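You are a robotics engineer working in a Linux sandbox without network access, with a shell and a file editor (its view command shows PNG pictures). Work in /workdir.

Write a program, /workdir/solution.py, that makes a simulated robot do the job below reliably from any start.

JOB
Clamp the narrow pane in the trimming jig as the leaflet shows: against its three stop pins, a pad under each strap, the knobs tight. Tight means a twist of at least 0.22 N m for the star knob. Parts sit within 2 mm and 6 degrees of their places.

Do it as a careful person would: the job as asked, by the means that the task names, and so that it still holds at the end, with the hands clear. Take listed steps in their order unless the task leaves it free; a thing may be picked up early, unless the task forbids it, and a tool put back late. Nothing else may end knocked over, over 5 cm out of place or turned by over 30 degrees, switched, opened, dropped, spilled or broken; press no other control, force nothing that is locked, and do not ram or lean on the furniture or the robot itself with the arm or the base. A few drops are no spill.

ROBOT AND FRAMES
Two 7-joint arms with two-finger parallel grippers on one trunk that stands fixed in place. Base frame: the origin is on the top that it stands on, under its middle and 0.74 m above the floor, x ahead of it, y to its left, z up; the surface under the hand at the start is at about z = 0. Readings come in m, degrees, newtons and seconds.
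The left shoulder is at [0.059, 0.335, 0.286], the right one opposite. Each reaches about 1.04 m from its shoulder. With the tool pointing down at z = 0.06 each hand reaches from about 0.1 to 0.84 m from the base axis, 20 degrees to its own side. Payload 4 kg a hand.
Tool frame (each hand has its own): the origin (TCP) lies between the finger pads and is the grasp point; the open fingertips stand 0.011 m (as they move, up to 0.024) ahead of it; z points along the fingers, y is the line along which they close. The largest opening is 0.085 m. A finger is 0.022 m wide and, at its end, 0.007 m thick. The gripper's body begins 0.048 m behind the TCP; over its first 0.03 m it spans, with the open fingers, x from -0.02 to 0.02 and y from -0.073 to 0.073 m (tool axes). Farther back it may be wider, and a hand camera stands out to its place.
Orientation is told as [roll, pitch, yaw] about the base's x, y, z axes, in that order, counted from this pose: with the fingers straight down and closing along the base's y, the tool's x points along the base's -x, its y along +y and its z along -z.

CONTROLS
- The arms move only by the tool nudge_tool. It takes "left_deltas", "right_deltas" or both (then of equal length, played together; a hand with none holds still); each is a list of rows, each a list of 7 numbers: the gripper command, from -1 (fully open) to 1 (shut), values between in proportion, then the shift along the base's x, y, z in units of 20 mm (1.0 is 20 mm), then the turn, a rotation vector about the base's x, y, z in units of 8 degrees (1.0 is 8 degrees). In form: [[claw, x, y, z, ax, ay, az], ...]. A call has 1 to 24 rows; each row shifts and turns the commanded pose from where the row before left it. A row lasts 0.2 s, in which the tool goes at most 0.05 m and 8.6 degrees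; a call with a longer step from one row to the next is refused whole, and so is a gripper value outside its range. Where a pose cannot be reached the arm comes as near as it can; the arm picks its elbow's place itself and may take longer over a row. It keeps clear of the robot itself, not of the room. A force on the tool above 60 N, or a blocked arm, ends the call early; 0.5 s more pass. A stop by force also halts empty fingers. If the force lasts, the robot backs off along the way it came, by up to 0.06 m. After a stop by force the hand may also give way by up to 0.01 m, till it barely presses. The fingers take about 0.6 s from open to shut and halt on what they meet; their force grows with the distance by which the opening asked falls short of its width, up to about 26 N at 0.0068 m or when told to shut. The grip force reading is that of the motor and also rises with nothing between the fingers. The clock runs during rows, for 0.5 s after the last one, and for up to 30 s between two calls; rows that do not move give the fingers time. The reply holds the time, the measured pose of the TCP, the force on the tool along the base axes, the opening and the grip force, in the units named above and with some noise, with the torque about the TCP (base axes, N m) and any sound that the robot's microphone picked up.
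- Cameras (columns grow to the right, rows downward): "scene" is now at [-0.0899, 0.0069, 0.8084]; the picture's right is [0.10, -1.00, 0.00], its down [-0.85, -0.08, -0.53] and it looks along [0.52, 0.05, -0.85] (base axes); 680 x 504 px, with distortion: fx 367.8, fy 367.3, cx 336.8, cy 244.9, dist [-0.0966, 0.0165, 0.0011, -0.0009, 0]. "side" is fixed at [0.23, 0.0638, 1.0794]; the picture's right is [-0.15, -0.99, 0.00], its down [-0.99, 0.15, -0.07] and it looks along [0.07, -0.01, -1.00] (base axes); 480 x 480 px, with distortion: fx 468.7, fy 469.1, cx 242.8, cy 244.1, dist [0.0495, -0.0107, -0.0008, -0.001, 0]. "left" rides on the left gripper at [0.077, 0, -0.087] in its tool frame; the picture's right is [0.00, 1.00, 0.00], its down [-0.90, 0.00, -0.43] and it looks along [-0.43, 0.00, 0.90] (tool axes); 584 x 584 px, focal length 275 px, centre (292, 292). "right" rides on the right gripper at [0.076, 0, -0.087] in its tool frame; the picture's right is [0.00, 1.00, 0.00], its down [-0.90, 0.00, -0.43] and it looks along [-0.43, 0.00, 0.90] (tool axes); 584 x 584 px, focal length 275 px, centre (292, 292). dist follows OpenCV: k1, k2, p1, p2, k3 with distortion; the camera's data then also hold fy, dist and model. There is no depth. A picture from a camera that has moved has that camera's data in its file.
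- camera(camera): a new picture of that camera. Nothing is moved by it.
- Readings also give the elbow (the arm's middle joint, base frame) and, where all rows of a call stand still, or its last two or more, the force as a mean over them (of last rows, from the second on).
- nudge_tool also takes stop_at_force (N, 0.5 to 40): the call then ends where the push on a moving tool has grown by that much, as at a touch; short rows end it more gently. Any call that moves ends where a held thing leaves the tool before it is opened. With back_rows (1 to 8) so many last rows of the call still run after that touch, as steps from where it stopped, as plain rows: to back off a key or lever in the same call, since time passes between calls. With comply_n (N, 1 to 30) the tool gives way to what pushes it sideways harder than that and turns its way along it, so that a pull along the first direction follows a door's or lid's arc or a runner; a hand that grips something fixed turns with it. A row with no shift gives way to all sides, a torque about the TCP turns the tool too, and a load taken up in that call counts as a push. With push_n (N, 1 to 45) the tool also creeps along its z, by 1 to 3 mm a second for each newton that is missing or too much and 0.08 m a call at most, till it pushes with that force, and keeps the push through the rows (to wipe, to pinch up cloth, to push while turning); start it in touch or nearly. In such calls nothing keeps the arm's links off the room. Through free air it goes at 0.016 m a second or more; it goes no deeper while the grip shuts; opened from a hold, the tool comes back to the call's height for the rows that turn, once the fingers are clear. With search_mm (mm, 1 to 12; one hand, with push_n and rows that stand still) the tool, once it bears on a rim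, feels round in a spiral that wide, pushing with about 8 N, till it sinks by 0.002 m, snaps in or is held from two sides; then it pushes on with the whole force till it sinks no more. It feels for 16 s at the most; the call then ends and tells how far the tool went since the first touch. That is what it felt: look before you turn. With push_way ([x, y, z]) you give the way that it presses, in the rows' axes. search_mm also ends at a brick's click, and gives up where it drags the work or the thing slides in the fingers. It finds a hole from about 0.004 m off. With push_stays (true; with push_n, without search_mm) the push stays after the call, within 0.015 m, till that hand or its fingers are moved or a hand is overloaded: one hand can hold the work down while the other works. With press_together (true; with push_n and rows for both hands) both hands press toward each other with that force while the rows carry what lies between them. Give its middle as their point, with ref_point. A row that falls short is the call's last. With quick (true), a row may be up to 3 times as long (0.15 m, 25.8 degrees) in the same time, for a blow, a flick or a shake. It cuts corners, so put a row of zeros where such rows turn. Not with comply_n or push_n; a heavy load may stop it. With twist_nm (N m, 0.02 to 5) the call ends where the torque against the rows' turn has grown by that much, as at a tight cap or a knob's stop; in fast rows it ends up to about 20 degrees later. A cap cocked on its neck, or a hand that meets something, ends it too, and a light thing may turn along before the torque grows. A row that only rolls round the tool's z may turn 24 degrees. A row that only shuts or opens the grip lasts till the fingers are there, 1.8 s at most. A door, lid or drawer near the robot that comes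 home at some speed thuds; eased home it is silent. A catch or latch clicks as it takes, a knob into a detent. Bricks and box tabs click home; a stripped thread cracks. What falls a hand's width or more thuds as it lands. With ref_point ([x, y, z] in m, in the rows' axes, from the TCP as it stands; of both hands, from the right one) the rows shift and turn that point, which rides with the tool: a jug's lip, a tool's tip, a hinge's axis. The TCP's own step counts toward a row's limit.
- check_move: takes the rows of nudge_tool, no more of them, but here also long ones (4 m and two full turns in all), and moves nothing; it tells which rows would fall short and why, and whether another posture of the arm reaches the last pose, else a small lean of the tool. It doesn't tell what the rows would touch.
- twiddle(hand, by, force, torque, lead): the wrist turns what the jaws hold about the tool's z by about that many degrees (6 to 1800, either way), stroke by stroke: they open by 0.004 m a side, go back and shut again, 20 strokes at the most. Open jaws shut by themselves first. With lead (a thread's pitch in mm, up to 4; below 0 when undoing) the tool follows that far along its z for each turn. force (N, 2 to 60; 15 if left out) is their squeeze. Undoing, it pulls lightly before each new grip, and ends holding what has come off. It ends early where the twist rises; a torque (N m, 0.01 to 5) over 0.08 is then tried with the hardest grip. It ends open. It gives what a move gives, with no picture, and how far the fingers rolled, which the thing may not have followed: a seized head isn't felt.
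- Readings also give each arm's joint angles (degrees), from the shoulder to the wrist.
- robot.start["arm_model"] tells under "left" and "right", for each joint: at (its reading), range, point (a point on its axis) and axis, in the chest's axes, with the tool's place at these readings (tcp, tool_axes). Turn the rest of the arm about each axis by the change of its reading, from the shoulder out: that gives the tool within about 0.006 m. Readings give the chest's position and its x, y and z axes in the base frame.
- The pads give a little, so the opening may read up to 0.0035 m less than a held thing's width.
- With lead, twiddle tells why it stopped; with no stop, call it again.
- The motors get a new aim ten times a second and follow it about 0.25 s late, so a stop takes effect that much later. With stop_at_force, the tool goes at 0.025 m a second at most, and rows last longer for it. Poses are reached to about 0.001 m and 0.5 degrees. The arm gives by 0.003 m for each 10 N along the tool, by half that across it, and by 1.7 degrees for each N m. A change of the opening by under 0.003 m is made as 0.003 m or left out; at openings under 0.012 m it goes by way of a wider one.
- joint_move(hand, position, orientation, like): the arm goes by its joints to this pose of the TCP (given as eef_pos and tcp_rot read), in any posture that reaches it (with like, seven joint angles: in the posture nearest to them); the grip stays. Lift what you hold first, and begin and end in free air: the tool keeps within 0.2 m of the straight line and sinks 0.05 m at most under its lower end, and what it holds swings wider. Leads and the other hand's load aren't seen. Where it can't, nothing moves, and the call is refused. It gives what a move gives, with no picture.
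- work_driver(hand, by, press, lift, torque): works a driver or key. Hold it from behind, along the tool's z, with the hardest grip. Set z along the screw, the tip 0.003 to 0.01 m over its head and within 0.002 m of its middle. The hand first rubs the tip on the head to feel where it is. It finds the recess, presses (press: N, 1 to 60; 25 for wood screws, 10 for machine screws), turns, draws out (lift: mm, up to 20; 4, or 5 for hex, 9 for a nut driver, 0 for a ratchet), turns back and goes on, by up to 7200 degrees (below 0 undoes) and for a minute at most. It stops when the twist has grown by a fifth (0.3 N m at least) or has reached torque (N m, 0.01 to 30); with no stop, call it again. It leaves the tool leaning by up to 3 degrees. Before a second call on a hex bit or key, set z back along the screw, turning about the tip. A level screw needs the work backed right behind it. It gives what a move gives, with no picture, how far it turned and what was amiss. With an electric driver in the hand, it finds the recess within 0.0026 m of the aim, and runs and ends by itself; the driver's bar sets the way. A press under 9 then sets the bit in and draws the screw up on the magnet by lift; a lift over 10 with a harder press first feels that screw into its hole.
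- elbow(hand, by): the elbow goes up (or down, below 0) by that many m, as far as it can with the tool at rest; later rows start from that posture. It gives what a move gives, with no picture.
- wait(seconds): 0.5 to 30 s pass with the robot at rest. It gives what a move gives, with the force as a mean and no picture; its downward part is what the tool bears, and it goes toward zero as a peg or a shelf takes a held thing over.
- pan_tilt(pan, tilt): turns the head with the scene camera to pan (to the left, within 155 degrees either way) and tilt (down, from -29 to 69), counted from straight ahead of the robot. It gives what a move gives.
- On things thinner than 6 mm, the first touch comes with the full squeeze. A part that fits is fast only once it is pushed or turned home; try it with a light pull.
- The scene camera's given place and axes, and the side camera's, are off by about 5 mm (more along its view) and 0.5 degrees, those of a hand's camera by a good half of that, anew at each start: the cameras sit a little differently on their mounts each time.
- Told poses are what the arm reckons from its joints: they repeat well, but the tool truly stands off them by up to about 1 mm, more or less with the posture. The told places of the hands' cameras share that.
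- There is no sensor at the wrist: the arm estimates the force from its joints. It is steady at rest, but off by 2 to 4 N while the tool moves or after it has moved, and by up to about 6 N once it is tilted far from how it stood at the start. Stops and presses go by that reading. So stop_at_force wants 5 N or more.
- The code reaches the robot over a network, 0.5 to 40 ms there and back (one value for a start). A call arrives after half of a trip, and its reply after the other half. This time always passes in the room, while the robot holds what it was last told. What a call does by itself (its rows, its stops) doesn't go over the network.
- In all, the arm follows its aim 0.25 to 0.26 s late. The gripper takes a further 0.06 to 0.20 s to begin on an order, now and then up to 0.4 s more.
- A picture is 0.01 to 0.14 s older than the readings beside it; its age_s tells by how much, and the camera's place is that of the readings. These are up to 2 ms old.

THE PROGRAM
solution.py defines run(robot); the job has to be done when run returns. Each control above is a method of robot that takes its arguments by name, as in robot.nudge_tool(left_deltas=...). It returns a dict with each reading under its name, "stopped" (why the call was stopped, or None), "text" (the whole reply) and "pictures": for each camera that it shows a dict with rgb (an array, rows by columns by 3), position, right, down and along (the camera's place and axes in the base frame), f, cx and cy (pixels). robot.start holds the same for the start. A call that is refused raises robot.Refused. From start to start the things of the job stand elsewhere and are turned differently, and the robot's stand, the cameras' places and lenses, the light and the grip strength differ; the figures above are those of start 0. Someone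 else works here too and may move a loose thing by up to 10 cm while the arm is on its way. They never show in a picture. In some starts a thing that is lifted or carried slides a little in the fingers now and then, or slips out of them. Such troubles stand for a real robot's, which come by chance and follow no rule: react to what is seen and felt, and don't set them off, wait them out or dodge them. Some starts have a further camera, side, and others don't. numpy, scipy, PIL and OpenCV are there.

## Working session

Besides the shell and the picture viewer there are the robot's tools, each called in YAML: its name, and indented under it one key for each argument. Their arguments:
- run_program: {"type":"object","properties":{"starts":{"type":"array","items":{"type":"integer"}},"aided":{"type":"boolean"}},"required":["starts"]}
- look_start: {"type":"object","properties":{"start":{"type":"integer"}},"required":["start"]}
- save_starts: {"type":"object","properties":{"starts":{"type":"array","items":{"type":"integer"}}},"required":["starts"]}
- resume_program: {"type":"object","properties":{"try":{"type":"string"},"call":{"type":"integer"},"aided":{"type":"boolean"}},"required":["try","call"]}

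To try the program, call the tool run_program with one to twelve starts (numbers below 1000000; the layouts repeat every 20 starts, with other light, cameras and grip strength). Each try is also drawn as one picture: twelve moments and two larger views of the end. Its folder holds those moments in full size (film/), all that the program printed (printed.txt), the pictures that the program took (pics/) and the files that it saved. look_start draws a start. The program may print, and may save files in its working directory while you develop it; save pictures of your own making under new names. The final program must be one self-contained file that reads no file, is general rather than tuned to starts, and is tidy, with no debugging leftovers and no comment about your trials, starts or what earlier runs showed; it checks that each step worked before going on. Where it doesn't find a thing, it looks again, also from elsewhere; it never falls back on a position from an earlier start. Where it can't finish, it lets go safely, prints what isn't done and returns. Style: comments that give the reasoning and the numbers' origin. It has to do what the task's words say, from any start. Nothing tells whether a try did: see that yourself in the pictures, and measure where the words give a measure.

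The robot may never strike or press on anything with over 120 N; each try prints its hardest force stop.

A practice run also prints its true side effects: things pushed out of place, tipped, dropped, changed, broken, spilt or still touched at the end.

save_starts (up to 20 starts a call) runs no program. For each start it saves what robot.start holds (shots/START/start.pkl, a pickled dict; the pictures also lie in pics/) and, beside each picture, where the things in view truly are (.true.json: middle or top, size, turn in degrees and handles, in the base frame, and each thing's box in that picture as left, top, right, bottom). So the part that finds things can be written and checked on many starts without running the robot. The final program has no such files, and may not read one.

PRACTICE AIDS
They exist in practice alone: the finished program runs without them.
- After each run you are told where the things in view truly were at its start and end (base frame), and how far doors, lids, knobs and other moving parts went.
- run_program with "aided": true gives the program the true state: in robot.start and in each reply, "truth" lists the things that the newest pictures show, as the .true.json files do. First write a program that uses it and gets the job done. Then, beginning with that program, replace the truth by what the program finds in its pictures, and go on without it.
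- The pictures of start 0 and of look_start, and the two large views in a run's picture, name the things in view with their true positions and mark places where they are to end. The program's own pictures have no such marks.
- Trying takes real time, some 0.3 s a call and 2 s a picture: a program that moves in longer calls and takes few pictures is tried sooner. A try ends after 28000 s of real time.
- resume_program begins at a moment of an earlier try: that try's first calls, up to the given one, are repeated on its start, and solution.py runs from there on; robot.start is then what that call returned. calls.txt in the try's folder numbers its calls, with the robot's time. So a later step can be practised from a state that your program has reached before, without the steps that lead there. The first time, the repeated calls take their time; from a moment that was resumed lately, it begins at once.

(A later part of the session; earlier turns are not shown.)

```bash
cd /workdir; cat dev/p1_geom.py dev/p2_models.py
```

```text
import collections
import functools
import itertools
import re

import cv2
import numpy as np
from scipy.spatial import ConvexHull
from scipy.spatial.transform import Rotation

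# ----------------------------------------------------------------------------
# Poses.  Lengths are mm and angles degrees everywhere; a pose is a 4x4 matrix.
# ----------------------------------------------------------------------------
EX, EY, EZ = np.eye(3)


def unit(v):
    v = np.asarray(v, float)
    return v / np.maximum(np.linalg.norm(v, axis=-1, keepdims=True), 1e-12)


def wrap(angle, period=360.0):
    return (angle + period / 2) % period - period / 2


def pose(place=(0, 0, 0), turn=(0, 0, 0)):
    """The pose at a place, turned by a rotation vector."""
    T = np.eye(4)
    T[:3, :3] = cv2.Rodrigues(np.radians(np.array(turn, float)))[0]
    T[:3, 3] = place
    return T


def flat(x, y, z=0.0, yaw=0.0):
    return pose((x, y, z), (0, 0, yaw))


def raised(T, dz):
    return flat(0, 0, dz) @ T


def inv(T):
    out = np.eye(4)
    out[:3, :3] = T[:3, :3].T
    out[:3, 3] = -T[:3, :3].T @ T[:3, 3]
    return out


def apply(T, points):
    return np.asarray(points, float) @ T[:3, :3].T + T[:3, 3]


def turn_of(R):
    return np.degrees(Rotation.from_matrix(R[:3, :3]).as_rotvec())


def axis_turns(angles, axis):
    """Rotation matrices about "z" or "y"."""
    c, s = np.cos(np.radians(angles)), np.sin(np.radians(angles))
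    i, j = (0, 1) if axis == "z" else (2, 0)
    R = np.tile(np.eye(3), (len(angles), 1, 1))
    R[:, i, i], R[:, j, j], R[:, j, i], R[:, i, j] = c, c, s, -s
    return R


def heading(v):
    return np.degrees(np.arctan2(v[1], v[0]))


def angle_between(a, b):
    return np.degrees(np.arccos(np.clip(unit(a) @ unit(b), -1, 1)))


def lean_of(tool):
    """How far a tool is from pointing straight down."""
    return angle_between(tool[:3, 2], -EZ)


def norm(v):
    return float(np.linalg.norm(v))


# ----------------------------------------------------------------------------
# Shapes: convex solids (for hiding and for clearance) and the edges they show.
# ----------------------------------------------------------------------------
def corners(xs, ys, zs):
    return np.array(list(itertools.product(xs, ys, zs)), float)


def ring(radius, z, centre=(0, 0), count=24):
    a = np.arange(count) * 2 * np.pi / count
    return np.c_[centre[0] + radius * np.cos(a), centre[1] + radius * np.sin(a), np.full(count, float(z))]


class Solid:
    """A convex body: its corners, the planes that bound it, and a wire of points on its skin."""

    def __init__(self, points, spacing=4.0):
        self.points = np.asarray(points, float)
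        hull = ConvexHull(self.points)
        self.planes = hull.equations[np.unique(hull.equations.round(3) + 0.0, axis=0, return_index=True)[1]]
        pairs = {tuple(sorted(pair)) for face in hull.simplices for pair in itertools.combinations(face, 2)}
        wire = np.vstack([np.linspace(a, b, int(norm(b - a) / spacing) + 2) for a, b in self.points[list(pairs)]])
        self.wire = np.vstack([self.points, wire[np.unique((wire / spacing).round(), axis=0, return_index=True)[1]]])
        self.low, self.high = self.points.min(0), self.points.max(0)

    def moved(self, T):
        out = object.__new__(Solid)
        out.points, out.wire = apply(T, self.points), apply(T, self.wire)
        out.low, out.high = out.points.min(0), out.points.max(0)
        normals = self.planes[:, :3] @ T[:3, :3].T
        out.planes = np.c_[normals, self.planes[:, 3] - normals @ T[:3, 3]]
        return out

    def gap(self, points):
        """How far points are outside (a lower bound; below 0 inside)."""
        return (points @ self.planes[:, :3].T + self.planes[:, 3]).max(-1)

    def hides(self, points, eye, grow=0.0):
        """Which sight lines from the points to the eye pass through the body."""
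        start = points @ self.planes[:, :3].T + self.planes[:, 3] - grow
        slope = self.planes[:, :3] @ eye + self.planes[:, 3] - grow - start
        cross = -start / np.where(np.abs(slope) < 1e-9, 1e-9, slope)
        enter = np.where(slope < -1e-9, cross, 0).max(1, initial=0)
        leave = np.where(slope >= -1e-9, cross, 1).min(1, initial=1)
        return enter < leave


def clearance(solids, others, enough):
    """The least gap between two sets of solids, counted up to enough."""
    least = enough
    for a, b in itertools.product(solids, others):
        if max((a.low - b.high).max(), (b.low - a.high).max()) < least:
            least = min(least, a.gap(b.wire).min(), b.gap(a.wire).min())
    return least


def rod(a, b, radius):
    """An eight-sided prism round the capsule from a to b."""
    way = unit(np.subtract(b, a))
    side = unit(np.cross(way, EX if abs(way[0]) < 0.9 else EY))
    rim = ring(radius * 1.05, 0, count=8) @ np.array([side, np.cross(way, side), way])
    return Solid(np.vstack([a + rim - 0.4 * radius * way, b + rim + 0.4 * radius * way,
                            a - radius * way, b + radius * way]), 25.0)


class Shape:
    """Solids and sample points on edges.  An edge has a way (its tangent) and the
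    normals of its two faces; the outline of a cylinder is kept as axis and radius."""

    def __init__(self, spacing=2.0):
        self.spacing = spacing
        self.solids = []
        self.rows = np.zeros((0, 15))
        self.likeness = lambda view, T: 1.0  # a further test of a pose, where edges alone mislead

    def add(self, points, ways, face_a, face_b, weight, radius=0.0, outline=False):
        rows = np.zeros((len(points), 15))
        rows[:, 0:3], rows[:, 3:6], rows[:, 6:9], rows[:, 9:12] = points, unit(ways), face_a, face_b
        rows[:, 12:] = weight, radius, outline
        self.rows = np.vstack([self.rows, rows])

    def _along(self, a, b):
        a, b = np.asarray(a, float), np.asarray(b, float)
        count = max(1, int(norm(b - a) / self.spacing + 0.27))
        return a + np.outer((np.arange(count) + 1.0) / (count + 1), b - a), b - a

    def line(self, a, b, face_a=EZ, face_b=EZ, weight=1.0):
        self.add(*self._along(a, b), face_a, face_b, weight)

    def loop(self, points, side=None, weight=1.0, face=EZ):
        """A level, anticlockwise polygon; side +1 if its walls face out, -1 if in."""
        for a, b in zip(points, np.roll(points, -1, 0)):
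            self.line(a, b, face, face if side is None else side * unit(np.cross(b - a, EZ)), weight)

    def circle(self, radius, z, centre=(0, 0), face=EZ, wall=False, weight=1.0, count=24, outline=False):
        out = ring(1, 0, count=count)
        self.add(ring(radius, z, centre, count), np.cross(EZ, out), face, out if wall else face, weight, 0, outline)

    def flank(self, radius, z0, z1, centre=(0, 0), weight=1.0):
        for side in (-1, 1):
            self.add(*self._along((*centre, z0), (*centre, z1)), EZ, EZ, weight, side * radius)

    def body(self, points, weight=1.0, foot=0.3):
        """A polyhedron with all its edges.  Those at its foot count less, since the
        shadow that gathers there blurs them."""
        solid = Solid(points, 2 * self.spacing)
        self.solids.append(solid)
        on = np.abs(solid.points @ solid.planes[:, :3].T + solid.planes[:, 3]) < 0.02
        low = solid.points[:, 2] < solid.points[:, 2].min() + 0.02
        for i, j in itertools.combinations(range(len(on)), 2):
            faces = solid.planes[on[i] & on[j], :3]
            if len(faces) == 2 and weight:
                self.line(solid.points[i], solid.points[j], *faces, weight * (foot if low[i] and low[j] else 1))

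    def fill(self, *points):
        self.solids.append(Solid(np.vstack(points)))

    def placed(self, T):
        return [solid.moved(T) for solid in self.solids]

    def edges(self, eye):
        """Edge points and ways as seen from an eye (shape's frame), and which face it."""
        points, ways, radius = self.rows[:, :3], self.rows[:, 3:6], self.rows[:, 13:14]
        sight = eye - points
        across = sight - ways * (sight * ways).sum(1, keepdims=True)
        cos = np.minimum(np.abs(radius) / np.maximum(np.linalg.norm(across, axis=1, keepdims=True), 1e-6), 1)
        across = unit(across)
        points = points + np.abs(radius) * cos * across + radius * np.sqrt(1 - cos ** 2) * np.cross(ways, across)
        a, b = ((unit(sight) * self.rows[:, k:k + 3]).sum(1) > 0.02 for k in (6, 9))
        return points, ways, np.where(self.rows[:, 14] > 0, a ^ b, a | b) | (radius[:, 0] != 0)


def rectangle(x0, x1, y0, y1, z):
    return np.array([(x0, y0, z), (x1, y0, z), (x1, y1, z), (x0, y1, z)], float)


# ----------------------------------------------------------------------------
# The kit.  Sizes are those of the jig and its parts, measured on the real things;
# the places are those of the leaflet's view from above.  The jig's frame has its
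# origin on the plate under the middle of the clamped pane, x towards the studs.
# ----------------------------------------------------------------------------
PLATE = 20.0                                        # height of the plate over the bench
HOLES = [(0.0, 84.3), (-36.3, 50.0), (-36.3, -50.0)]  # pane's half size + pin's radius + 0.3
STUDS = [(44.0, 45.0), (44.0, -45.0)]
STUD_TOP = 47.0
SHANK = 14.0                                        # length of a pin's shank
GLASS = 7.5                                         # the glass's top over the pane's underside
HEEL = GLASS + 12.0                                 # pad's top, level with the heel blocks' seats
STRAP_TOP = HEEL + 12.0
THREAD = STUD_TOP - 6.0                             # a knob drops this far before its thread takes
PITCH = 1.25                                        # M8


def jig_shape():
    shape = Shape(4.0)
    shape.body(corners((-75, 95), (-125, 125), (-PLATE, 0)), foot=0.05)
    shape.loop(rectangle(-69.9, -58.1, -34.9, 34.9, 0))  # name plate
    for hole in HOLES:
        shape.circle(5.0, 0, hole, count=16)
        shape.circle(8.4, 0, hole)                       # bush
    for bolt in itertools.product((-61, 81), (-111, 111)):
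        shape.fill(ring(9.5, 0, bolt, 8), ring(9.5, 7, bolt, 8))
    shape.spacing = 2.5
    for stud in STUDS:
        y = stud[1]
        shape.fill(ring(3.8, 0, stud, 12), ring(3.8, STUD_TOP, stud, 12))
        shape.flank(3.7, 0, STUD_TOP, stud)
        shape.fill(corners((66, 88), (y - 17, y + 17), (0, HEEL)))
        for x, out in ((66.1, -EX), (88, EX)):
            shape.line((x, y - 12, HEEL), (x, y + 12, HEEL), out, EZ, 0.5)
            shape.line((x, y - 17, 0), (x, y + 17, 0), out, out, 0.5)
        for side in (-1, 1):                             # cheeks of the heel block
            wall = y + side * 16.9
            shape.fill(corners((66, 88), (wall, wall - side * 4), (0, 26)))
            shape.line((66, wall, 26), (88, wall, 26), side * EY, EZ)
            shape.line((66, wall, 0), (88, wall, 0), side * EY, side * EY, 0.5)
            for x, out in ((66.1, -EX), (88, EX)):
                shape.line((x, wall, 0), (x, wall, 26), out, side * EY)
    return shape


def pin_shape():
    """Origin at the shank's end.  The bare shank mirrors the bench, so it counts less."""
    shape = Shape(1.4)
    shape.fill(ring(9, SHANK, count=16), ring(9, 33, count=16), ring(8, 34, count=16))
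    shape.fill(ring(4.7, 0, count=8), ring(4.7, SHANK, count=8))
    shape.flank(8.8, SHANK, 33)
    shape.circle(8.8, 33.1, wall=True, count=36, outline=True)
    shape.circle(8.8, SHANK + 0.4, face=-EZ, wall=True, count=36)
    shape.flank(4.7, 1, SHANK, weight=0.5)
    shape.circle(4.5, 0.5, face=-EZ, wall=True, weight=0.2)
    shape.likeness = pin_likeness
    return shape


def pin_likeness(view, T):
    """The edges of a pin's head fit either way round.  Its top, though, is plain red, while
    its steel shank glints: its brightness varies by some 0.6 (as a logarithm) across it,
    that of bare ground by 0.1."""
    red = PIN.tint(*view.tints[:3])
    sight = unit(view.eye - apply(T, (0, 0, 24)))
    if T[:3, 2] @ sight > 0.45:
        points = apply(T, np.vstack([ring(radius, 34, count=8) for radius in (2, 5)]))
        shares = np.clip((view.sample(red, points, True)[view.sees(points)].mean() - 0.55) / 0.3, 0, 1) if view.sees(points).any() else 1
    else:
        across = np.outer(np.linspace(-4.5, 4.5, 13), unit(np.cross(T[:3, 2], sight)))
        points = apply(T, np.outer((2, 4, 6, 8), EZ))[:, None] + across
        glint = np.ptp(np.log(view.colours(view.project(points))[..., 2] + DARK), axis=1)
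        shares = np.clip((np.median(glint * ~view.sample(red, points, False).all(1)) - 0.1) / 0.2, 0, 1)
    return 0.6 + 0.4 * shares


def pane_shape():
    shape = Shape(3.0)
    shape.body(corners((-27, 27), (-75, 75), (0, 10.2)))
    shape.loop(rectangle(-21, 21, -69, 69, 10.2), weight=0.7)
    return shape


def pad_shape():
    shape = Shape(1.5)
    shape.body(corners((-13.95, 13.95), (-19.95, 19.95), (0.1, 11.8)))
    return shape


def strap_shape():
    """Origin under the hole, x towards the heel; the nose tapers from above."""
    shape = Shape(2.0)
    profile = [(-52.9, 0), (39.9, 0), (39.9, 11.9), (-30.4, 11.9), (-52.9, 4.5)]
    shape.body([(x, y, z) for x, z in profile for y in (-10.95, 10.95)])
    shape.circle(4.6, 11.9, count=32)
    shape.circle(4.6, 0, face=-EZ, count=32)
    return shape


def knob_shape():
    """Origin under the hub, a lobe along x."""
    shape = Shape(2.0)
    a = np.arange(72) * np.pi / 36
    radius = 15.9 + 1.65 * np.cos(6 * a) + 0.15 * np.cos(12 * a)
    star = np.c_[radius * np.cos(a), radius * np.sin(a), 0 * a]
    ways = np.roll(star, -1, 0) - np.roll(star, 1, 0)
    for z, face in ((21.2, EZ), (9.2, -EZ)):
        shape.add(star + z * EZ, ways, face, unit(np.cross(ways, EZ)), 1.0, outline=True)
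    shape.circle(4.1, 22.0, count=32)
    shape.circle(4.1, 0.0, face=-EZ)
    shape.circle(8.0, 0.0, face=-EZ, wall=True, weight=0.5)
    for k in range(3):
        bar = [(x * k_, y * m, z) for x, y in ((17.3, 1.5), (12.2, 7)) for k_ in (-1, 1) for m in (-1, 1) for z in (9.2, 21.2)]
        shape.fill(apply(flat(0, 0, 0, 60 * k), bar))
    shape.fill(ring(8, 0, count=12), ring(8, 9, count=12))
    return shape


def block_shape():
    shape = Shape(4.0)
    shape.body(corners((-22, 22), (-75, 75), (0, 20)))
    for y in BLOCK_HOLES:
        shape.circle(5.0, 20, (0, y), count=12)
    return shape


def leaflet_shape():
    """An A3 sheet on an easel, leaning back by 30 degrees; origin at the middle of its foot."""
    shape = Shape(12.0)
    shape.solids.append(Solid([(x, y, z) for x, z in ((0, 0), (193, 0), (160, 265), (153, 265))
                               for y in (-212, 212)], 12.0))
    sheet = np.array([(0, -212, 1), (0, 212, 1), (153, 212, 265), (153, -212, 265)], float)
    for a, b in zip(sheet, np.roll(sheet, 1, 0)):
        shape.line(a, b, unit((-265, 0, 153)), unit((-265, 0, 153)))
    return shape


BLOCK_HOLES = (-50.0, 0.0, 50.0)
JIG, LEAFLET = jig_shape(), leaflet_shape()


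class Rest:
    """A way in which a part can lie.  T takes the part to a frame on the ground under
    its coloured bulk, whose half sizes are half; period is its symmetry about the vertical."""

    def __init__(self, name, turn, middle, half, period):
        self.name, self.half, self.period = name, np.array(half[:2], float), period
        self.height = half[2]
        self.T = flat(0, 0, self.height) @ pose(turn=turn) @ pose(-np.array(middle, float))


# A way to hold a part: a point of it and an axis along which the jaws close there, its width,
# how far the fingertips reach down past the point, and a cost for the less sure ways.
Grip = collections.namedtuple("Grip", "point axis width bite cost")


class Kind:
    """A kind of part.  tint(a, b, light) picks its pixels from their red-green ratio,
    green-blue ratio and brightness, each as a logarithm relative to the bench's wood,
    which takes out the light and the camera's cast; grey parts can't be told from the
    jig that way.  halfway are the attitudes (rotation vectors) in which a part is put
    down when one grip can't turn it upright: it stays so, or topples upright."""

    def __init__(self, name, shape, tint, rests, grips=(), halfway=(), grey=False):
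        self.name, self.shape, self.tint, self.rests = name, shape, tint, rests
        self.grips, self.halfway, self.grey = grips, halfway, grey


SPOKES = ring(1, 0, count=12)
PIN = Kind(
    "stop pin", pin_shape(), lambda a, b, light: a > 0.52,
    [Rest("upright", (0, 0, 0), (0, 0, 24), (9, 9, 24), 0),
     Rest("on its side", (0, 90, 0), (0, 0, 24), (10, 9, 9), 360),
     Rest("upside down", (180, 0, 0), (0, 0, 24), (9, 9, 10), 0)],
    # The higher grip keeps a leaning finger's corner off the plate.
    [Grip((0, 0, z), axis, 18, 7.5, cost) for z, cost in ((24, 0), (28, 1)) for axis in SPOKES[:6]],
    90 * SPOKES)
PANE = Kind(
    "pane", pane_shape(), lambda a, b, light: (a + b < -0.25) | (light < -0.7),
    [Rest("upright", (0, 0, 0), (0, 0, 7), (27, 75, 7), 180)],
    [Grip((0, y, 6), EX, 54, 4, abs(y) / 10) for y in (0, -22, 22, -45, 45)], grey=True)
PAD = Kind(
    "pad", pad_shape(), lambda a, b, light: (light > 0.15) & (a + b > -0.36) & (a + b < -0.1),
    [Rest("upright", (0, 0, 0), (0, 0, 11), (14, 20, 11), 180),
     Rest("on its side", (0, 90, 0), (-13, 0, 6), (6, 20, 27), 180),
     Rest("on end", (90, 0, 0), (0, 19, 6), (14, 6, 39), 180)],
    # Shallow, so that the fingertips stay over the pane's frame; off the middle, they miss the pins.
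    [Grip((0, y, 6), EX, 28, 1.5, abs(y) / 30) for y in (0, -9, 9)] + [Grip((0, 0, 6), EY, 40, 1.5, 2)])
STRAP = Kind(
    "strap", strap_shape(), lambda a, b, light: (a + b < -0.27) & (light < 0.27),
    [Rest("upright", (0, 0, 0), (-6.5, 0, 10), (46.5, 11, 10), 360),
     Rest("upside down", (180, 0, 0), (-6.5, 0, 2), (46.5, 11, 10), 360),
     Rest("on its side", (90, 0, 0), (-6.5, 9, 6), (46.5, 6, 20), 360),
     Rest("on its side", (-90, 0, 0), (-6.5, -9, 6), (46.5, 6, 20), 360)],
    [Grip((x, 0, 6), EY, 22, 4, abs(x + 3) / 10) for x in (-3, -22, 22)] + [Grip((-3, 0, 6), EZ, 12, -1, 0)],
    # It topples upright from a roll under 61 degrees, and from a pitch well under 90.
    [(50, 0, 0), (-50, 0, 0), (0, 60, 0), (0, -60, 0)], grey=True)
KNOB = Kind(
    "star knob", knob_shape(), lambda a, b, light: (a > 0.16) & (a < 0.56) & (b > 0.12),
    [Rest("upright", (0, 0, 0), (0, 0, 18), (14, 14, 18), 60),
     Rest("upside down", (180, 0, 0), (0, 0, 14), (14, 14, 8), 60),
     Rest("leaning", (0, 45, 0), (0, 0, 16), (14, 14, 17), 360),
     Rest("leaning", (45, 0, 0), (0, 0, 16), (14, 14, 17), 360),
     Rest("on its side", (0, 90, 0), (0, 0, 15), (6, 15, 17.2), 360),
     Rest("on its side", (90, 0, 0), (0, 0, 15), (15, 6, 17.2), 360)],
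    # Every other axis runs between the lobes, where each finger bears on two of them.
    [Grip((0, 0, 15.5), SPOKES[k], 34.4, 7, 1 - k % 2) for k in range(6)],
    90 * SPOKES)
BLOCK = Kind(
    "pin block", block_shape(), lambda a, b, light: (light > 0.17) & (a + b < -0.3),
    [Rest("upright", (0, 0, 0), (0, 0, 19), (22, 75, 19), 180)], grey=True)
KINDS = (BLOCK, PANE, PIN, KNOB, PAD, STRAP)


# ----------------------------------------------------------------------------
# The robot's own body, from its description and from pictures of it.
# ----------------------------------------------------------------------------
OPEN = 85.0


def tip_reach(opening):
    """How far the fingertips stand ahead of the TCP: they swing on 57 mm links."""
    return np.sqrt(57.15 ** 2 - (opening / 2 - 5.1) ** 2) - 32.6


@functools.lru_cache(None)
def finger_solids(opening):
    tip, y = tip_reach(opening), opening / 2
    links = [(11.0, [(y, tip), (y + 7, tip), (y, tip - 38), (y + 7, tip - 38)]),
             (7.5, [(y + 7, tip - 3), (y + 11.5, tip - 9), (y + 15, tip - 40), (y + 7, tip - 40)]),
             (19.5, [(y + 1, tip - 39), (y + 14, tip - 39), (y + 14, tip - 48), (6, -85), (22, -85)]),
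             (14.0, [(y + 13, tip - 39), (y + 31, tip - 43), (y + 32, tip - 54), (66, -90), (30, -90)])]
    return [Solid([(k * x, side * y, z) for y, z in outline for k in (-1, 1)])
            for x, outline in links for side in (-1, 1)]


PALM = Solid(np.vstack([corners((-20, 20), (-30, 30), (-48,)), ring(38, -75, count=12), ring(38, -85, count=12)]), 6.0)
WRIST = [Solid(np.vstack([ring(40, -85, count=12), ring(48, -160, count=12), ring(48, -310, count=12)]), 15.0),
         Solid(corners((35, 96), (-22, 22), (-114, -80)), 10.0),    # hand camera
         Solid(corners((-56, -30), (-24, 24), (-116, -75)), 10.0),  # box opposite it
         Solid(corners((35, 76), (-49, 49), (-168, -124)), 12.0)]   # the wrist's sensor head
TRUNK = [Solid(np.vstack([ring(62, 0, count=12), ring(62, 95, count=12)]), 15.0),
         Solid(corners((-110, 100), (-27, 27), (70, 122)), 15.0),
         rod(np.array([-10.0, 0, 110]), np.array([-150.0, 0, 520]), 30)]


def hand_solids(opening):
    return finger_solids(int(round(opening))) + [PALM] + WRIST
```

```bash
cd /workdir; cat dev/p3_view.py dev/p4_arm.py
```

```text
# ----------------------------------------------------------------------------
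# Seeing.  Colour says roughly where a part is; its edges then say exactly.
# ----------------------------------------------------------------------------
class View:
    """A picture with the pose of its camera and the solids that stand in its way."""

    def __init__(self, picture, blockers=()):
        self.rgb = np.asarray(picture["rgb"])[:, :, :3].astype(np.float32)
        self.frame = pose(1000 * np.array(picture["position"]))
        self.frame[:3, :3] = Rotation.from_matrix(
            np.array([picture["right"], picture["down"], picture["along"]], float).T).as_matrix()
        self.focal = np.array([picture["f"], picture.get("fy", picture["f"])], float)
        self.centre = np.array([picture["cx"], picture["cy"]], float) - 0.5
        self.dist = np.array(picture.get("dist", np.zeros(5)), float)
        self.blockers = list(blockers)
        self.smooth = cv2.GaussianBlur(self.rgb, (0, 0), 0.7)
        self._maps = {}

    @property
    def eye(self):
        return self.frame[:3, 3]

    def pixels(self, local):
        """Pixels of points given in the camera's frame."""
        xy = local[..., :2] / np.maximum(local[..., 2:], 1e-3)
        if self.dist.any():
            k1, k2, p1, p2, k3 = self.dist[:5]
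            x, y = np.clip(xy[..., 0], -1.5, 1.5), np.clip(xy[..., 1], -1.5, 1.5)
            r2 = x * x + y * y
            gain = 1 + r2 * (k1 + r2 * (k2 + r2 * k3))
            xy = np.stack([x * gain + 2 * p1 * x * y + p2 * (r2 + 2 * x * x),
                           y * gain + 2 * p2 * x * y + p1 * (r2 + 2 * y * y)], -1)
        return np.clip(xy * self.focal + self.centre, -9999, 9999)

    def project(self, points):
        return self.pixels(apply(inv(self.frame), points))

    def on_plane(self, uv, z):
        """Where the sight lines of pixels meet the level plane at height z."""
        lens = np.array([[self.focal[0], 0, self.centre[0]], [0, self.focal[1], self.centre[1]], [0, 0, 1]])
        xy = cv2.undistortPoints(np.array(uv, float).reshape(-1, 1, 2), lens, self.dist).reshape(-1, 2)
        ways = np.c_[xy, np.ones(len(xy))] @ self.frame[:3, :3].T
        return self.eye + ways * ((z - self.eye[2]) / np.minimum(ways[:, 2], -1e-3))[:, None]

    def inside(self, uv, margin=3):
        return ((uv >= margin) & (uv < np.array(self.rgb.shape[1::-1]) - 1 - margin)).all(-1)

    def sees(self, points, others=()):
        ok = self.inside(self.project(points))
        for solid in self.blockers:
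            ok &= ~solid.hides(points, self.eye, 0.3)
        for solid in others:
            ok &= ~solid.hides(points, self.eye, -0.3)
        return ok

    def colours(self, uv):
        uv = np.asarray(uv, np.float32)
        grid = uv.reshape(len(uv), -1, 2)
        out = cv2.remap(self.smooth, grid[..., 0], grid[..., 1], cv2.INTER_LINEAR, borderMode=cv2.BORDER_REPLICATE)
        return out.reshape(*uv.shape[:-1], 3)

    def covered(self, solids):
        """The pixels that solids cover."""
        mask = np.zeros(self.rgb.shape[:2], np.uint8)
        for solid in solids:
            local = apply(inv(self.frame), solid.wire)
            if (local[:, 2] > 5).sum() > 2:
                cv2.fillConvexPoly(mask, cv2.convexHull(self.pixels(local[local[:, 2] > 5]).round().astype(np.int32)), 1)
        return mask > 0

    def sample(self, image, points, outside):
        """The image's values where points fall."""
        uv = self.project(points)
        ok = self.inside(uv, 0)
        at = np.where(ok[..., None], uv + 0.5, 0).astype(int)
        return np.where(ok, image[at[..., 1], at[..., 0]], outside)

    def tints(self):
        """Each pixel's colour relative to the wood (see Kind), and the wood's pixels."""
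        log = np.log(self.smooth + 8)
        a, b, light = log[..., 0] - log[..., 1], log[..., 1] - log[..., 2], log[..., 1]
        wood = (a > 0.08) & (a < 0.45) & (b > 0.15) & (b < 0.55) & (light > 3.8)
        for width in (0.1, 0.06):
            if wood.sum() > 500:
                a, b = a - np.median(a[wood]), b - np.median(b[wood])
                wood = (np.abs(a) < width) & (np.abs(b) < width)
        # The light falls off across the bench, so brightness is judged against the wood nearby.
        level = np.median(light[wood]) if wood.any() else np.median(light)
        share, total = (cv2.GaussianBlur(cv2.resize(image.astype(np.float32), None, fx=0.25, fy=0.25,
                                                    interpolation=cv2.INTER_AREA), (0, 0), 7)
                        for image in (wood, wood * (light - level)))
        return a, b, light - level - cv2.resize(total / (share + 0.01), light.shape[::-1]), wood

    def edge_maps(self, blur):
        """For twelve directions, how surely (0 to 1) an edge runs across each pixel."""
        if blur not in self._maps:
            image = np.log(cv2.GaussianBlur(self.rgb, (0, 0), 1.0) + DARK)
            gx, gy = (cv2.Sobel(image, cv2.CV_32F, a, b, scale=0.125) for a, b in ((1, 0), (0, 1)))
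            xx, xy, yy = (gx * gx).mean(2), (gx * gy).mean(2), (gy * gy).mean(2)
            maps = []
            for a in np.arange(12) * np.pi / 12:
                c, s = np.float32(np.cos(a)), np.float32(np.sin(a))
                across = c * c * xx + 2 * c * s * xy + s * s * yy
                strength = np.maximum(across - 3 * (xx + yy - across), 0)
                sure = strength / (strength + FAINT ** 2)
                maps.append(cv2.GaussianBlur(sure, (0, 0), blur) if blur else sure)
            self._maps[blur] = np.array(maps, np.float16)
        return self._maps[blur]


DARK = 25.0    # grey levels added before taking ratios, so that grain in the dark isn't an edge
FAINT = 0.025  # relative change per pixel at which an edge is half believed; grain gives about 0.008


class Trace:
    """The visible edge points of a shape in a view, each matched to an edge of the picture."""

    def __init__(self, view, shape, T, others=()):
        self.view, self.shape = view, shape
        eye = apply(inv(T), view.eye)
        points, ways, facing = shape.edges(eye)
        keep = np.flatnonzero(facing)
        for solid in shape.solids:
            keep = keep[~solid.hides(points[keep], eye, -0.3)]
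        self.possible = shape.rows[keep, 12].sum()
        self.keep = keep[view.sees(apply(T, points[keep]), others)]
        self.points, self.ways, self.weight = points[self.keep], ways[self.keep], shape.rows[self.keep, 12]
        self.uv = view.project(apply(T, self.points))
        self.run = unit(view.project(apply(T, self.points + 0.1 * self.ways)) - self.uv)
        self.normal = self.run[:, ::-1] * (1, -1)

    def match(self, reach):
        """Pick the likeliest edge along each normal, within about reach pixels."""
        self.offset, self.trust = np.zeros((2, len(self.keep)))
        if len(self.keep):
            steps = np.arange(-2 * int(2 * reach + 2), 2 * int(2 * reach + 2) + 1) * 0.5
            line = self.uv[:, None] + steps[:, None] * self.normal[:, None]
            profile = sum(self.view.colours(line + k * self.run[:, None]) for k in (-1.2, 0, 1.2)) / 3
            slope = np.sqrt(((profile[:, 2:] - profile[:, :-2]) ** 2).mean(2))
            before, at, after = slope[:, :-2], slope[:, 1:-1], slope[:, 2:]
            strength = at / (profile[:, 2:-2].mean(2) + DARK)
            sure = strength ** 2 / (strength ** 2 + FAINT ** 2) * ((at >= before) & (at > after))
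            where = steps[2:-2] + 0.25 * (after - before) / np.maximum(2 * at - before - after, 1e-6) * (sure > 0)
            best = (sure * strength ** 0.3 * np.exp(-0.5 * (where / reach) ** 2)).argmax(1)
            rows = np.arange(len(best))
            self.offset, self.trust = where[rows, best], sure[rows, best]
        self.found = self.uv + self.offset[:, None] * self.normal
        return self

    def misfit(self, camera_from_shape, points=None):
        local = apply(camera_from_shape, self.points if points is None else points)
        return ((self.view.pixels(local) - self.found) * self.normal).sum(1)

    def agreement(self):
        """The weight of the points that lie on an edge of the picture."""
        return float((self.weight * self.trust * np.exp(-0.5 * (self.offset / 0.8) ** 2)).sum())


def robust_step(misfit, weight, x, spread, scale):
    """Gauss-Newton on misfit(x) (pixels) with Cauchy weights; spread is the prior's width about 0."""
    base = misfit(x)
    jacobian = np.stack([(misfit(x + 1e-3 * e) - base) / 1e-3 for e in np.eye(len(x))], 1)
    prior = np.diag(1 / np.asarray(spread, float) ** 2)
    step = np.zeros(len(x))
    for _ in range(4):
        w = weight / (1 + ((base + jacobian @ step) / scale) ** 2)
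        step = -np.linalg.solve(jacobian.T @ (jacobian * w[:, None]) + prior, jacobian.T @ (w * base) + prior @ x)
    return x + step


LEVEL = (10, 10, 0, 0, 0, 20)  # how a part that lies on a known level may differ from a guess


def fit(views, shape, T, spread=LEVEL, frame=None, others=(), reaches=(3, 2, 1.2, 1)):
    """Move a shape till its edges lie on those of the pictures.  spread is how far it
    may well go along and about the axes of frame (the base's axes at the shape, if left
    out).  Returns the pose and the share of its visible edges that the pictures confirm."""
    frame = pose(T[:3, 3]) if frame is None else frame
    start, x = inv(frame) @ T, np.zeros(6)

    def at(x):
        return frame @ pose(x[:3], x[3:]) @ start

    for reach in reaches:
        traces = [Trace(view, shape, at(x), others).match(reach) for view in views]
        cameras = [inv(view.frame) for view in views]
        x = robust_step(lambda x: np.concatenate([t.misfit(c @ at(x)) for t, c in zip(traces, cameras)]),
                        np.concatenate([t.weight * t.trust for t in traces]), x,
                        np.maximum(spread, 1e-4), reach / 2)
    traces = [Trace(view, shape, at(x), others).match(1) for view in views]
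    # A shape that is mostly hidden isn't confirmed by the little that shows.
    return at(x), min(t.agreement() / max(t.weight.sum(), 0.4 * t.possible, 1) * shape.likeness(t.view, at(x)) for t in traces)


def best_move(view, shape, T, moves, others=(), blur=1.5):
    """Of many small moves (4x4, in the base frame), the pose whose edges suit the picture best."""
    trace = Trace(view, shape, T, others)
    some = slice(None, None, len(trace.keep) // 120 + 1)
    if len(trace.keep) < 8:
        return T, 0.0
    to_camera = inv(view.frame) @ np.asarray(moves) @ T
    uv, ahead = (view.pixels(np.einsum("mij,nj->mni", to_camera[:, :3, :3], points[some]) + to_camera[:, None, :3, 3])
                 for points in (trace.points, trace.points + 0.1 * trace.ways))
    way = np.round(np.arctan2(uv[..., 0] - ahead[..., 0], ahead[..., 1] - uv[..., 1]) * 12 / np.pi).astype(int) % 12
    ok = view.inside(uv, 0)
    at = np.where(ok[..., None], uv + 0.5, 0).astype(int)
    scores = (view.edge_maps(blur)[way, at[..., 1], at[..., 0]] * ok) @ trace.weight[some] / trace.weight[some].sum()
    return moves[scores.argmax()] @ T, float(scores.max())


def plane_moves(frame, xs, ys, turns):
    """Shifts along a frame's x and y with turns about its z, each given as (how far, in what steps)."""
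    x, y, turn = (v.ravel() for v in np.meshgrid(
        *(np.linspace(-far, far, 2 * int(np.ceil(far / step)) + 1) for far, step in (xs, ys, turns))))
    moves = np.tile(np.eye(4), (len(x), 1, 1))
    moves[:, :3, :3], moves[:, 0, 3], moves[:, 1, 3] = axis_turns(turn, "z"), x, y
    return frame @ moves @ inv(frame)


def best_patches(view, mask, places, yaws, inner, outer, apart, least, ground=False):
    """Ground frames where the inner points fall on the mask (0 to 1) and the outer ones
    on wood or other ground, best first and at least apart from each other."""
    if not len(places):
        return []
    a, b, light, _ = view.tints
    bare = (a + b > -0.2) & (a < 0.15) & (light < 0.2) | ground
    beside = np.where(mask > 0, mask, np.where(bare, 0, 0.7))
    scores = []
    for yaw in yaws:
        turn = flat(0, 0, 0, yaw)
        hit, miss = (view.sample(image, places[:, None] + apply(turn, points), 0.4).mean(1)
                     for image, points in ((mask, inner), (beside, outer)))
        scores.append(hit - miss)
    best, yaw = np.max(scores, 0), np.asarray(yaws)[np.argmax(scores, 0)]
    found = []
    while best.max() > least and len(found) < 8:
        top = best.argmax()
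        # Small round things score alike over a few places; the middle of those is meant.
        near = np.linalg.norm(places - places[top], axis=1)
        alike = (near < 0.5 * apart) & (best > best[top] - 0.03)
        found.append((flat(*places[alike].mean(0), yaw[top]), best[top]))
        best[near < apart] = -1
    return found


def patch(half, z, margin):
    """Points within a level rectangle, and round it at a margin."""
    counts = np.clip(np.round(half / 4), 3, 9).astype(int)
    inner = corners(*(np.linspace(-1, 1, n) * max(h - 3, 0.7 * h) for h, n in zip(half, counts)), (z,))
    outer = corners(*(np.linspace(-1, 1, n + 1) * (h + margin) for h, n in zip(half, counts)), (z,))
    return inner, outer[(np.abs(outer[:, :2]) > half + margin - 0.01).any(1)]


def bench_places(step):
    """The part of the bench that the arms can reach."""
    return np.stack(np.meshgrid(np.arange(0.0, 760, step), np.arange(-850.0, 850, step), [0.0]), -1).reshape(-1, 3)


def find_jig(view):
    """The jig is the one large grey patch with wood all round it; its edges tell front from back."""
    a, b, light, wood = view.tints
    mask = np.where(view.covered(view.blockers), 0.4, (a + b < -0.3) & (light < 0.3))
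    places = bench_places(8)
    places = places[view.sample(mask, places, 0) > 0.5]
    best = None, 0.0
    for ground, _ in best_patches(view, mask, places, np.arange(-90, 90, 6), *patch(np.array([85, 125]), PLATE, 14), 100, 0.5)[:2]:
        for yaw in (0, 180):
            T = ground @ flat(0, 0, 0, yaw) @ flat(-10, 0, PLATE)
            T, _ = best_move(view, JIG, T, plane_moves(T, (15, 2.5), (15, 2.5), (6, 1.5)))
            best = max(best, fit([view], JIG, T, (10, 10, 5, 0, 0, 10)), key=lambda found: found[1])
    return best[0] if best[1] > 0.4 else None


def find_leaflet(view):
    """The leaflet is the white sheet that rises from the wood behind the work."""
    a, b, light, wood = view.tints
    hidden = view.covered(view.blockers)
    mask = np.where(hidden, 0.4, np.where(wood, 0.0, np.where((light > 0.1) & (a + b < -0.2), 1.0, 0.6)))
    slope = np.array([0.5, 0, 0.866])
    along = np.linspace(-200, 200, 13)
    inner = np.array([y * EY + 10 * slope for y in along] + [y * EY + s * slope for y in (-200, 200) for s in range(30, 200, 25)])
    outer = np.array([y * EY - 14 * EX for y in along] + [y * EY + s * slope for y in (-228, 228) for s in range(10, 130, 20)])
    places = bench_places(8)
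    places = places[(places[:, 0] > 300) & (view.sample(mask, places + 10 * slope, 0) > 0.9)]
    for T, _ in best_patches(view, mask, places, np.arange(-40, 41, 2.5), inner, outer, 400, 0.4)[:1]:
        T, _ = best_move(view, LEAFLET, T, plane_moves(T, (12, 3), (18, 3), (3, 1)))
        return fit([view], LEAFLET, T)[0]
    return None


def find_clutter(view, known):
    """Solids round the blue things (tape roll, tape measure) that share the bench."""
    a, b, light, _ = view.tints
    blue = ((b < -0.65) & ~view.covered(view.blockers + known)).astype(np.uint8)
    count, _, stats, centres = cv2.connectedComponentsWithStats(cv2.dilate(blue, np.ones((5, 5), np.uint8)))
    spots = [view.on_plane(centres[k], 25)[0] for k in range(1, count) if stats[k, cv2.CC_STAT_AREA] > 60]
    return [Solid(np.vstack([ring(62, z, spot, 12) for z in (0, 70)]), 10.0) for spot in spots if 250 < spot[0] < 900]


class Thing:
    """A part where it was last seen, how well its edges and its colour fitted, and from how far."""

    def __init__(self, kind, rest, T, quality, distance):
        self.kind, self.rest, self.T, self.quality, self.distance = kind, rest, T, quality, distance
        self.score = 0.0

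    @property
    def ground(self):
        return self.T @ inv(self.rest.T)

    @property
    def middle(self):
        return apply(self.ground, (0, 0, self.rest.height))

    @property
    def solids(self):
        return self.kind.shape.placed(self.T)


def settle_on_edges(view, kind, rest, middle, yaws, others, floor):
    """Fit a part, lying in one way, whose coloured bulk is seen towards the point middle."""
    sight = middle - view.eye
    middle = view.eye + sight * (floor + rest.height - view.eye[2]) / sight[2]
    step = max(0.8, 1.2 * norm(sight) / view.focal[0])  # about a pixel
    turns = (9 * bool(rest.period), np.degrees(step / rest.half.max()))
    # Shadows and the fingers shift a patch of colour, most of all along a long part.
    xs, ys = ((max(5, half / 3), step) for half in rest.half)
    grounds = [flat(*middle[:2], floor, yaw) for yaw in yaws]
    tries = sorted((best_move(view, kind.shape, ground @ rest.T, plane_moves(ground, xs, ys, turns), others, 1.0)
                    for ground in grounds), key=lambda found: -found[1])
    spread = (10, 10, 0, 0, 0, 20 * bool(rest.period))
    fits = [fit([view], kind.shape, T, spread, pose(middle), others, (2, 1.2, 1)) for T, _ in tries[:2 + len(tries) // 5]]
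    return Thing(kind, rest, *max(fits, key=lambda found: found[1]), norm(sight))


def find_parts(view, kind, taken, ground, others, floors):
    """The parts of a kind that a picture shows.  The pixels in taken are accounted for, those
    in ground show something that a part may lie on; others are the solids of all else, and
    floors(kind, rest, point) gives the heights on which a part may stand there."""
    a, b, light, wood = view.tints
    seen = kind.tint(a, b, light)
    bench = np.zeros(wood.shape, np.uint8)
    solid_wood = cv2.findNonZero(cv2.erode(wood.astype(np.uint8), np.ones((7, 7), np.uint8)) | ground)
    if solid_wood is not None:
        cv2.fillConvexPoly(bench, cv2.convexHull(solid_wood), 1)
    mask = np.where(taken, 0.4, seen).astype(np.float32) * bench
    upright = kind.rests[0]
    places = bench_places(3 if upright.half.max() < 30 else 5)
    places = places[np.linalg.norm((places - view.eye)[:, :2], axis=1) < 1.25 * view.eye[2]]
    near = cv2.dilate((seen & ~taken).astype(np.uint8), np.ones((5, 5), np.uint8)) & bench
    places = places[view.sample(near, places + upright.height * EZ, 0) > 0]
    # What shows against the jig or the block is looked for at their height, on the same sight line.
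    sights = view.eye - places - upright.height * EZ
    places += sights * (PLATE / sights[:, 2] * view.sample(ground, places + upright.height * EZ, 0))[:, None]
    yaws = np.arange(0, 180, 7.5 if upright.half.max() > 30 else 15) if upright.period >= 180 else [0]
    things = []
    for place, score in best_patches(view, mask, places, yaws, *patch(upright.half, upright.height, 8),
                                     1.6 * upright.half.min(), 0.45, ground):
        middle, yaw = apply(place, upright.height * EZ), heading(place[:, 0])
        if any(solid.gap(middle) < 4 for thing in things for solid in thing.solids):
            continue
        options = []
        for rest in kind.rests:
            starts = yaw + np.arange(0, rest.period, 180) if upright.period >= 180 else np.arange(0, rest.period or 1, 18)
            options += [settle_on_edges(view, kind, rest, middle, starts, others, floor) for floor in floors(kind, rest, middle)]
            # Parts mostly lie upright; other ways are tried only where that fits poorly.
            if max(thing.quality for thing in options) > 0.8:
                break
        best = max(options, key=lambda thing: thing.quality + 0.08 * (thing.rest is upright))
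        best.score = score
        things.append(best)
    return things

# ----------------------------------------------------------------------------
# The arm's posture.  The robot finds the exact joint angles itself; this model
# (a ball shoulder, an elbow, a ball wrist) only chooses among postures and
# foresees the way between two of them.
# ----------------------------------------------------------------------------
LINK = 54.0  # the links' radius


def ball_angles(R, flipped):
    """The turns about z, y and z that make up rotations; there are two such sets."""
    angles = np.degrees(np.c_[np.arctan2(R[:, 1, 2], R[:, 0, 2]), np.arccos(np.clip(R[:, 2, 2], -1, 1)),
                              np.arctan2(R[:, 2, 1], -R[:, 2, 0])])
    return wrap(angles * (1, -1, 1) + (180, 0, 180)) if flipped else angles


class Arm:
    def __init__(self, model, chest):
        # With all joints at zero the arm stands straight up, its axes along z and y in turn.
        T, points, axes = np.eye(4), [], []
        for point, axis, angle in zip(1000 * np.array(model["point"]), np.array(model["axis"]), model["at"]):
            points.append(apply(T, point) + chest)
            axes.append(T[:3, :3] @ axis)
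            T = T @ pose(point) @ pose(turn=-angle * unit(axis)) @ pose(-point)
        tcp = apply(T, 1000 * np.array(model["tcp"])) + chest
        self.shoulder = (points[1] + points[5]) / 2 * (1, 1, 0) + points[1] * EZ
        self.upper, self.fore, self.hand = np.diff([points[1][2], points[3][2], points[5][2], tcp[2]])
        self.signs = np.sign([axis[1] + axis[2] for axis in axes])
        self.tool = (T[:3, :3] @ np.array(model["tool_axes"]).T).round()
        self.low, self.high = np.array(model["range"], float).T
        self.outward = np.sign(self.shoulder[1])
        self.column = rod(self.shoulder * (1, 1, 0), self.shoulder, LINK)

    def chain(self, joints):
        """Elbows, wrists and tool poses for rows of joint angles."""
        angles = np.atleast_2d(joints) * self.signs
        frames = list(itertools.accumulate((axis_turns(angles[:, k], "zy"[k % 2]) for k in range(7)), np.matmul))
        elbow = self.shoulder + self.upper * frames[2][:, :, 2]
        wrist = elbow + self.fore * frames[3][:, :, 2]
        tools = np.tile(np.eye(4), (len(angles), 1, 1))
        tools[:, :3, :3], tools[:, :3, 3] = frames[6] @ self.tool, wrist + self.hand * frames[6][:, :, 2]
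        return elbow, wrist, tools

    def solve(self, T, swings, flipped=False):
        """Joint angles for a tool pose, with the elbow swung outward from straight up by swings."""
        reach = T[:3, 3] - self.hand * T[:3, 2] - self.shoulder
        way, far = unit(reach), norm(reach)
        cos = np.clip((self.upper ** 2 + far ** 2 - self.fore ** 2) / (2 * self.upper * far), -1, 1)
        up = unit(EZ - way[2] * way)
        swings = np.radians(swings)[:, None]
        upper = cos * way + np.sqrt(1 - cos ** 2 + 1e-9) * (np.cos(swings) * up + np.sin(swings) * self.outward * np.cross(up, way))
        fore = unit(reach - self.upper * upper)
        hinge = unit(np.cross(upper, fore))
        R = np.stack([np.cross(hinge, upper), hinge, upper], -1)
        bend = np.degrees(np.arccos(np.clip((upper * fore).sum(1), -1, 1)))
        rest = (R @ axis_turns(bend, "y")).transpose(0, 2, 1) @ T[:3, :3] @ self.tool.T
        return np.c_[ball_angles(R, flipped), bend, ball_angles(rest, False)] * self.signs

    def strain(self, joints):
        """How awkward postures are: near a joint's end, stretched, twisted, or with two
        axes nearly in line, where a small move of the tool needs a large one of the joints."""
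        joints = np.atleast_2d(joints)
        room = np.minimum(joints - self.low, self.high - joints)
        room[:, 3] = np.minimum(self.high[3] - joints[:, 3] + 3, joints[:, 3] - 14)
        cost = (np.maximum(1 - room / 30, 0) ** 2 * 4).sum(1)
        cost += (np.maximum(1 - np.abs(joints[:, [1, 5]]) / 25, 0) ** 2 * (1.5, 3)).sum(1)
        cost += (np.maximum(np.abs(joints[:, [2, 4]]) - 75, 0) ** 2).sum(1) / 900
        return np.where(room.min(1) < 6, np.inf, cost)

    def links(self, joints):
        """Solids round the column under the shoulder, the upper arm and the forearm."""
        (elbow,), (wrist,), _ = self.chain(joints)
        return [self.column, rod(self.shoulder, elbow, LINK), rod(elbow, wrist, LINK)]
```

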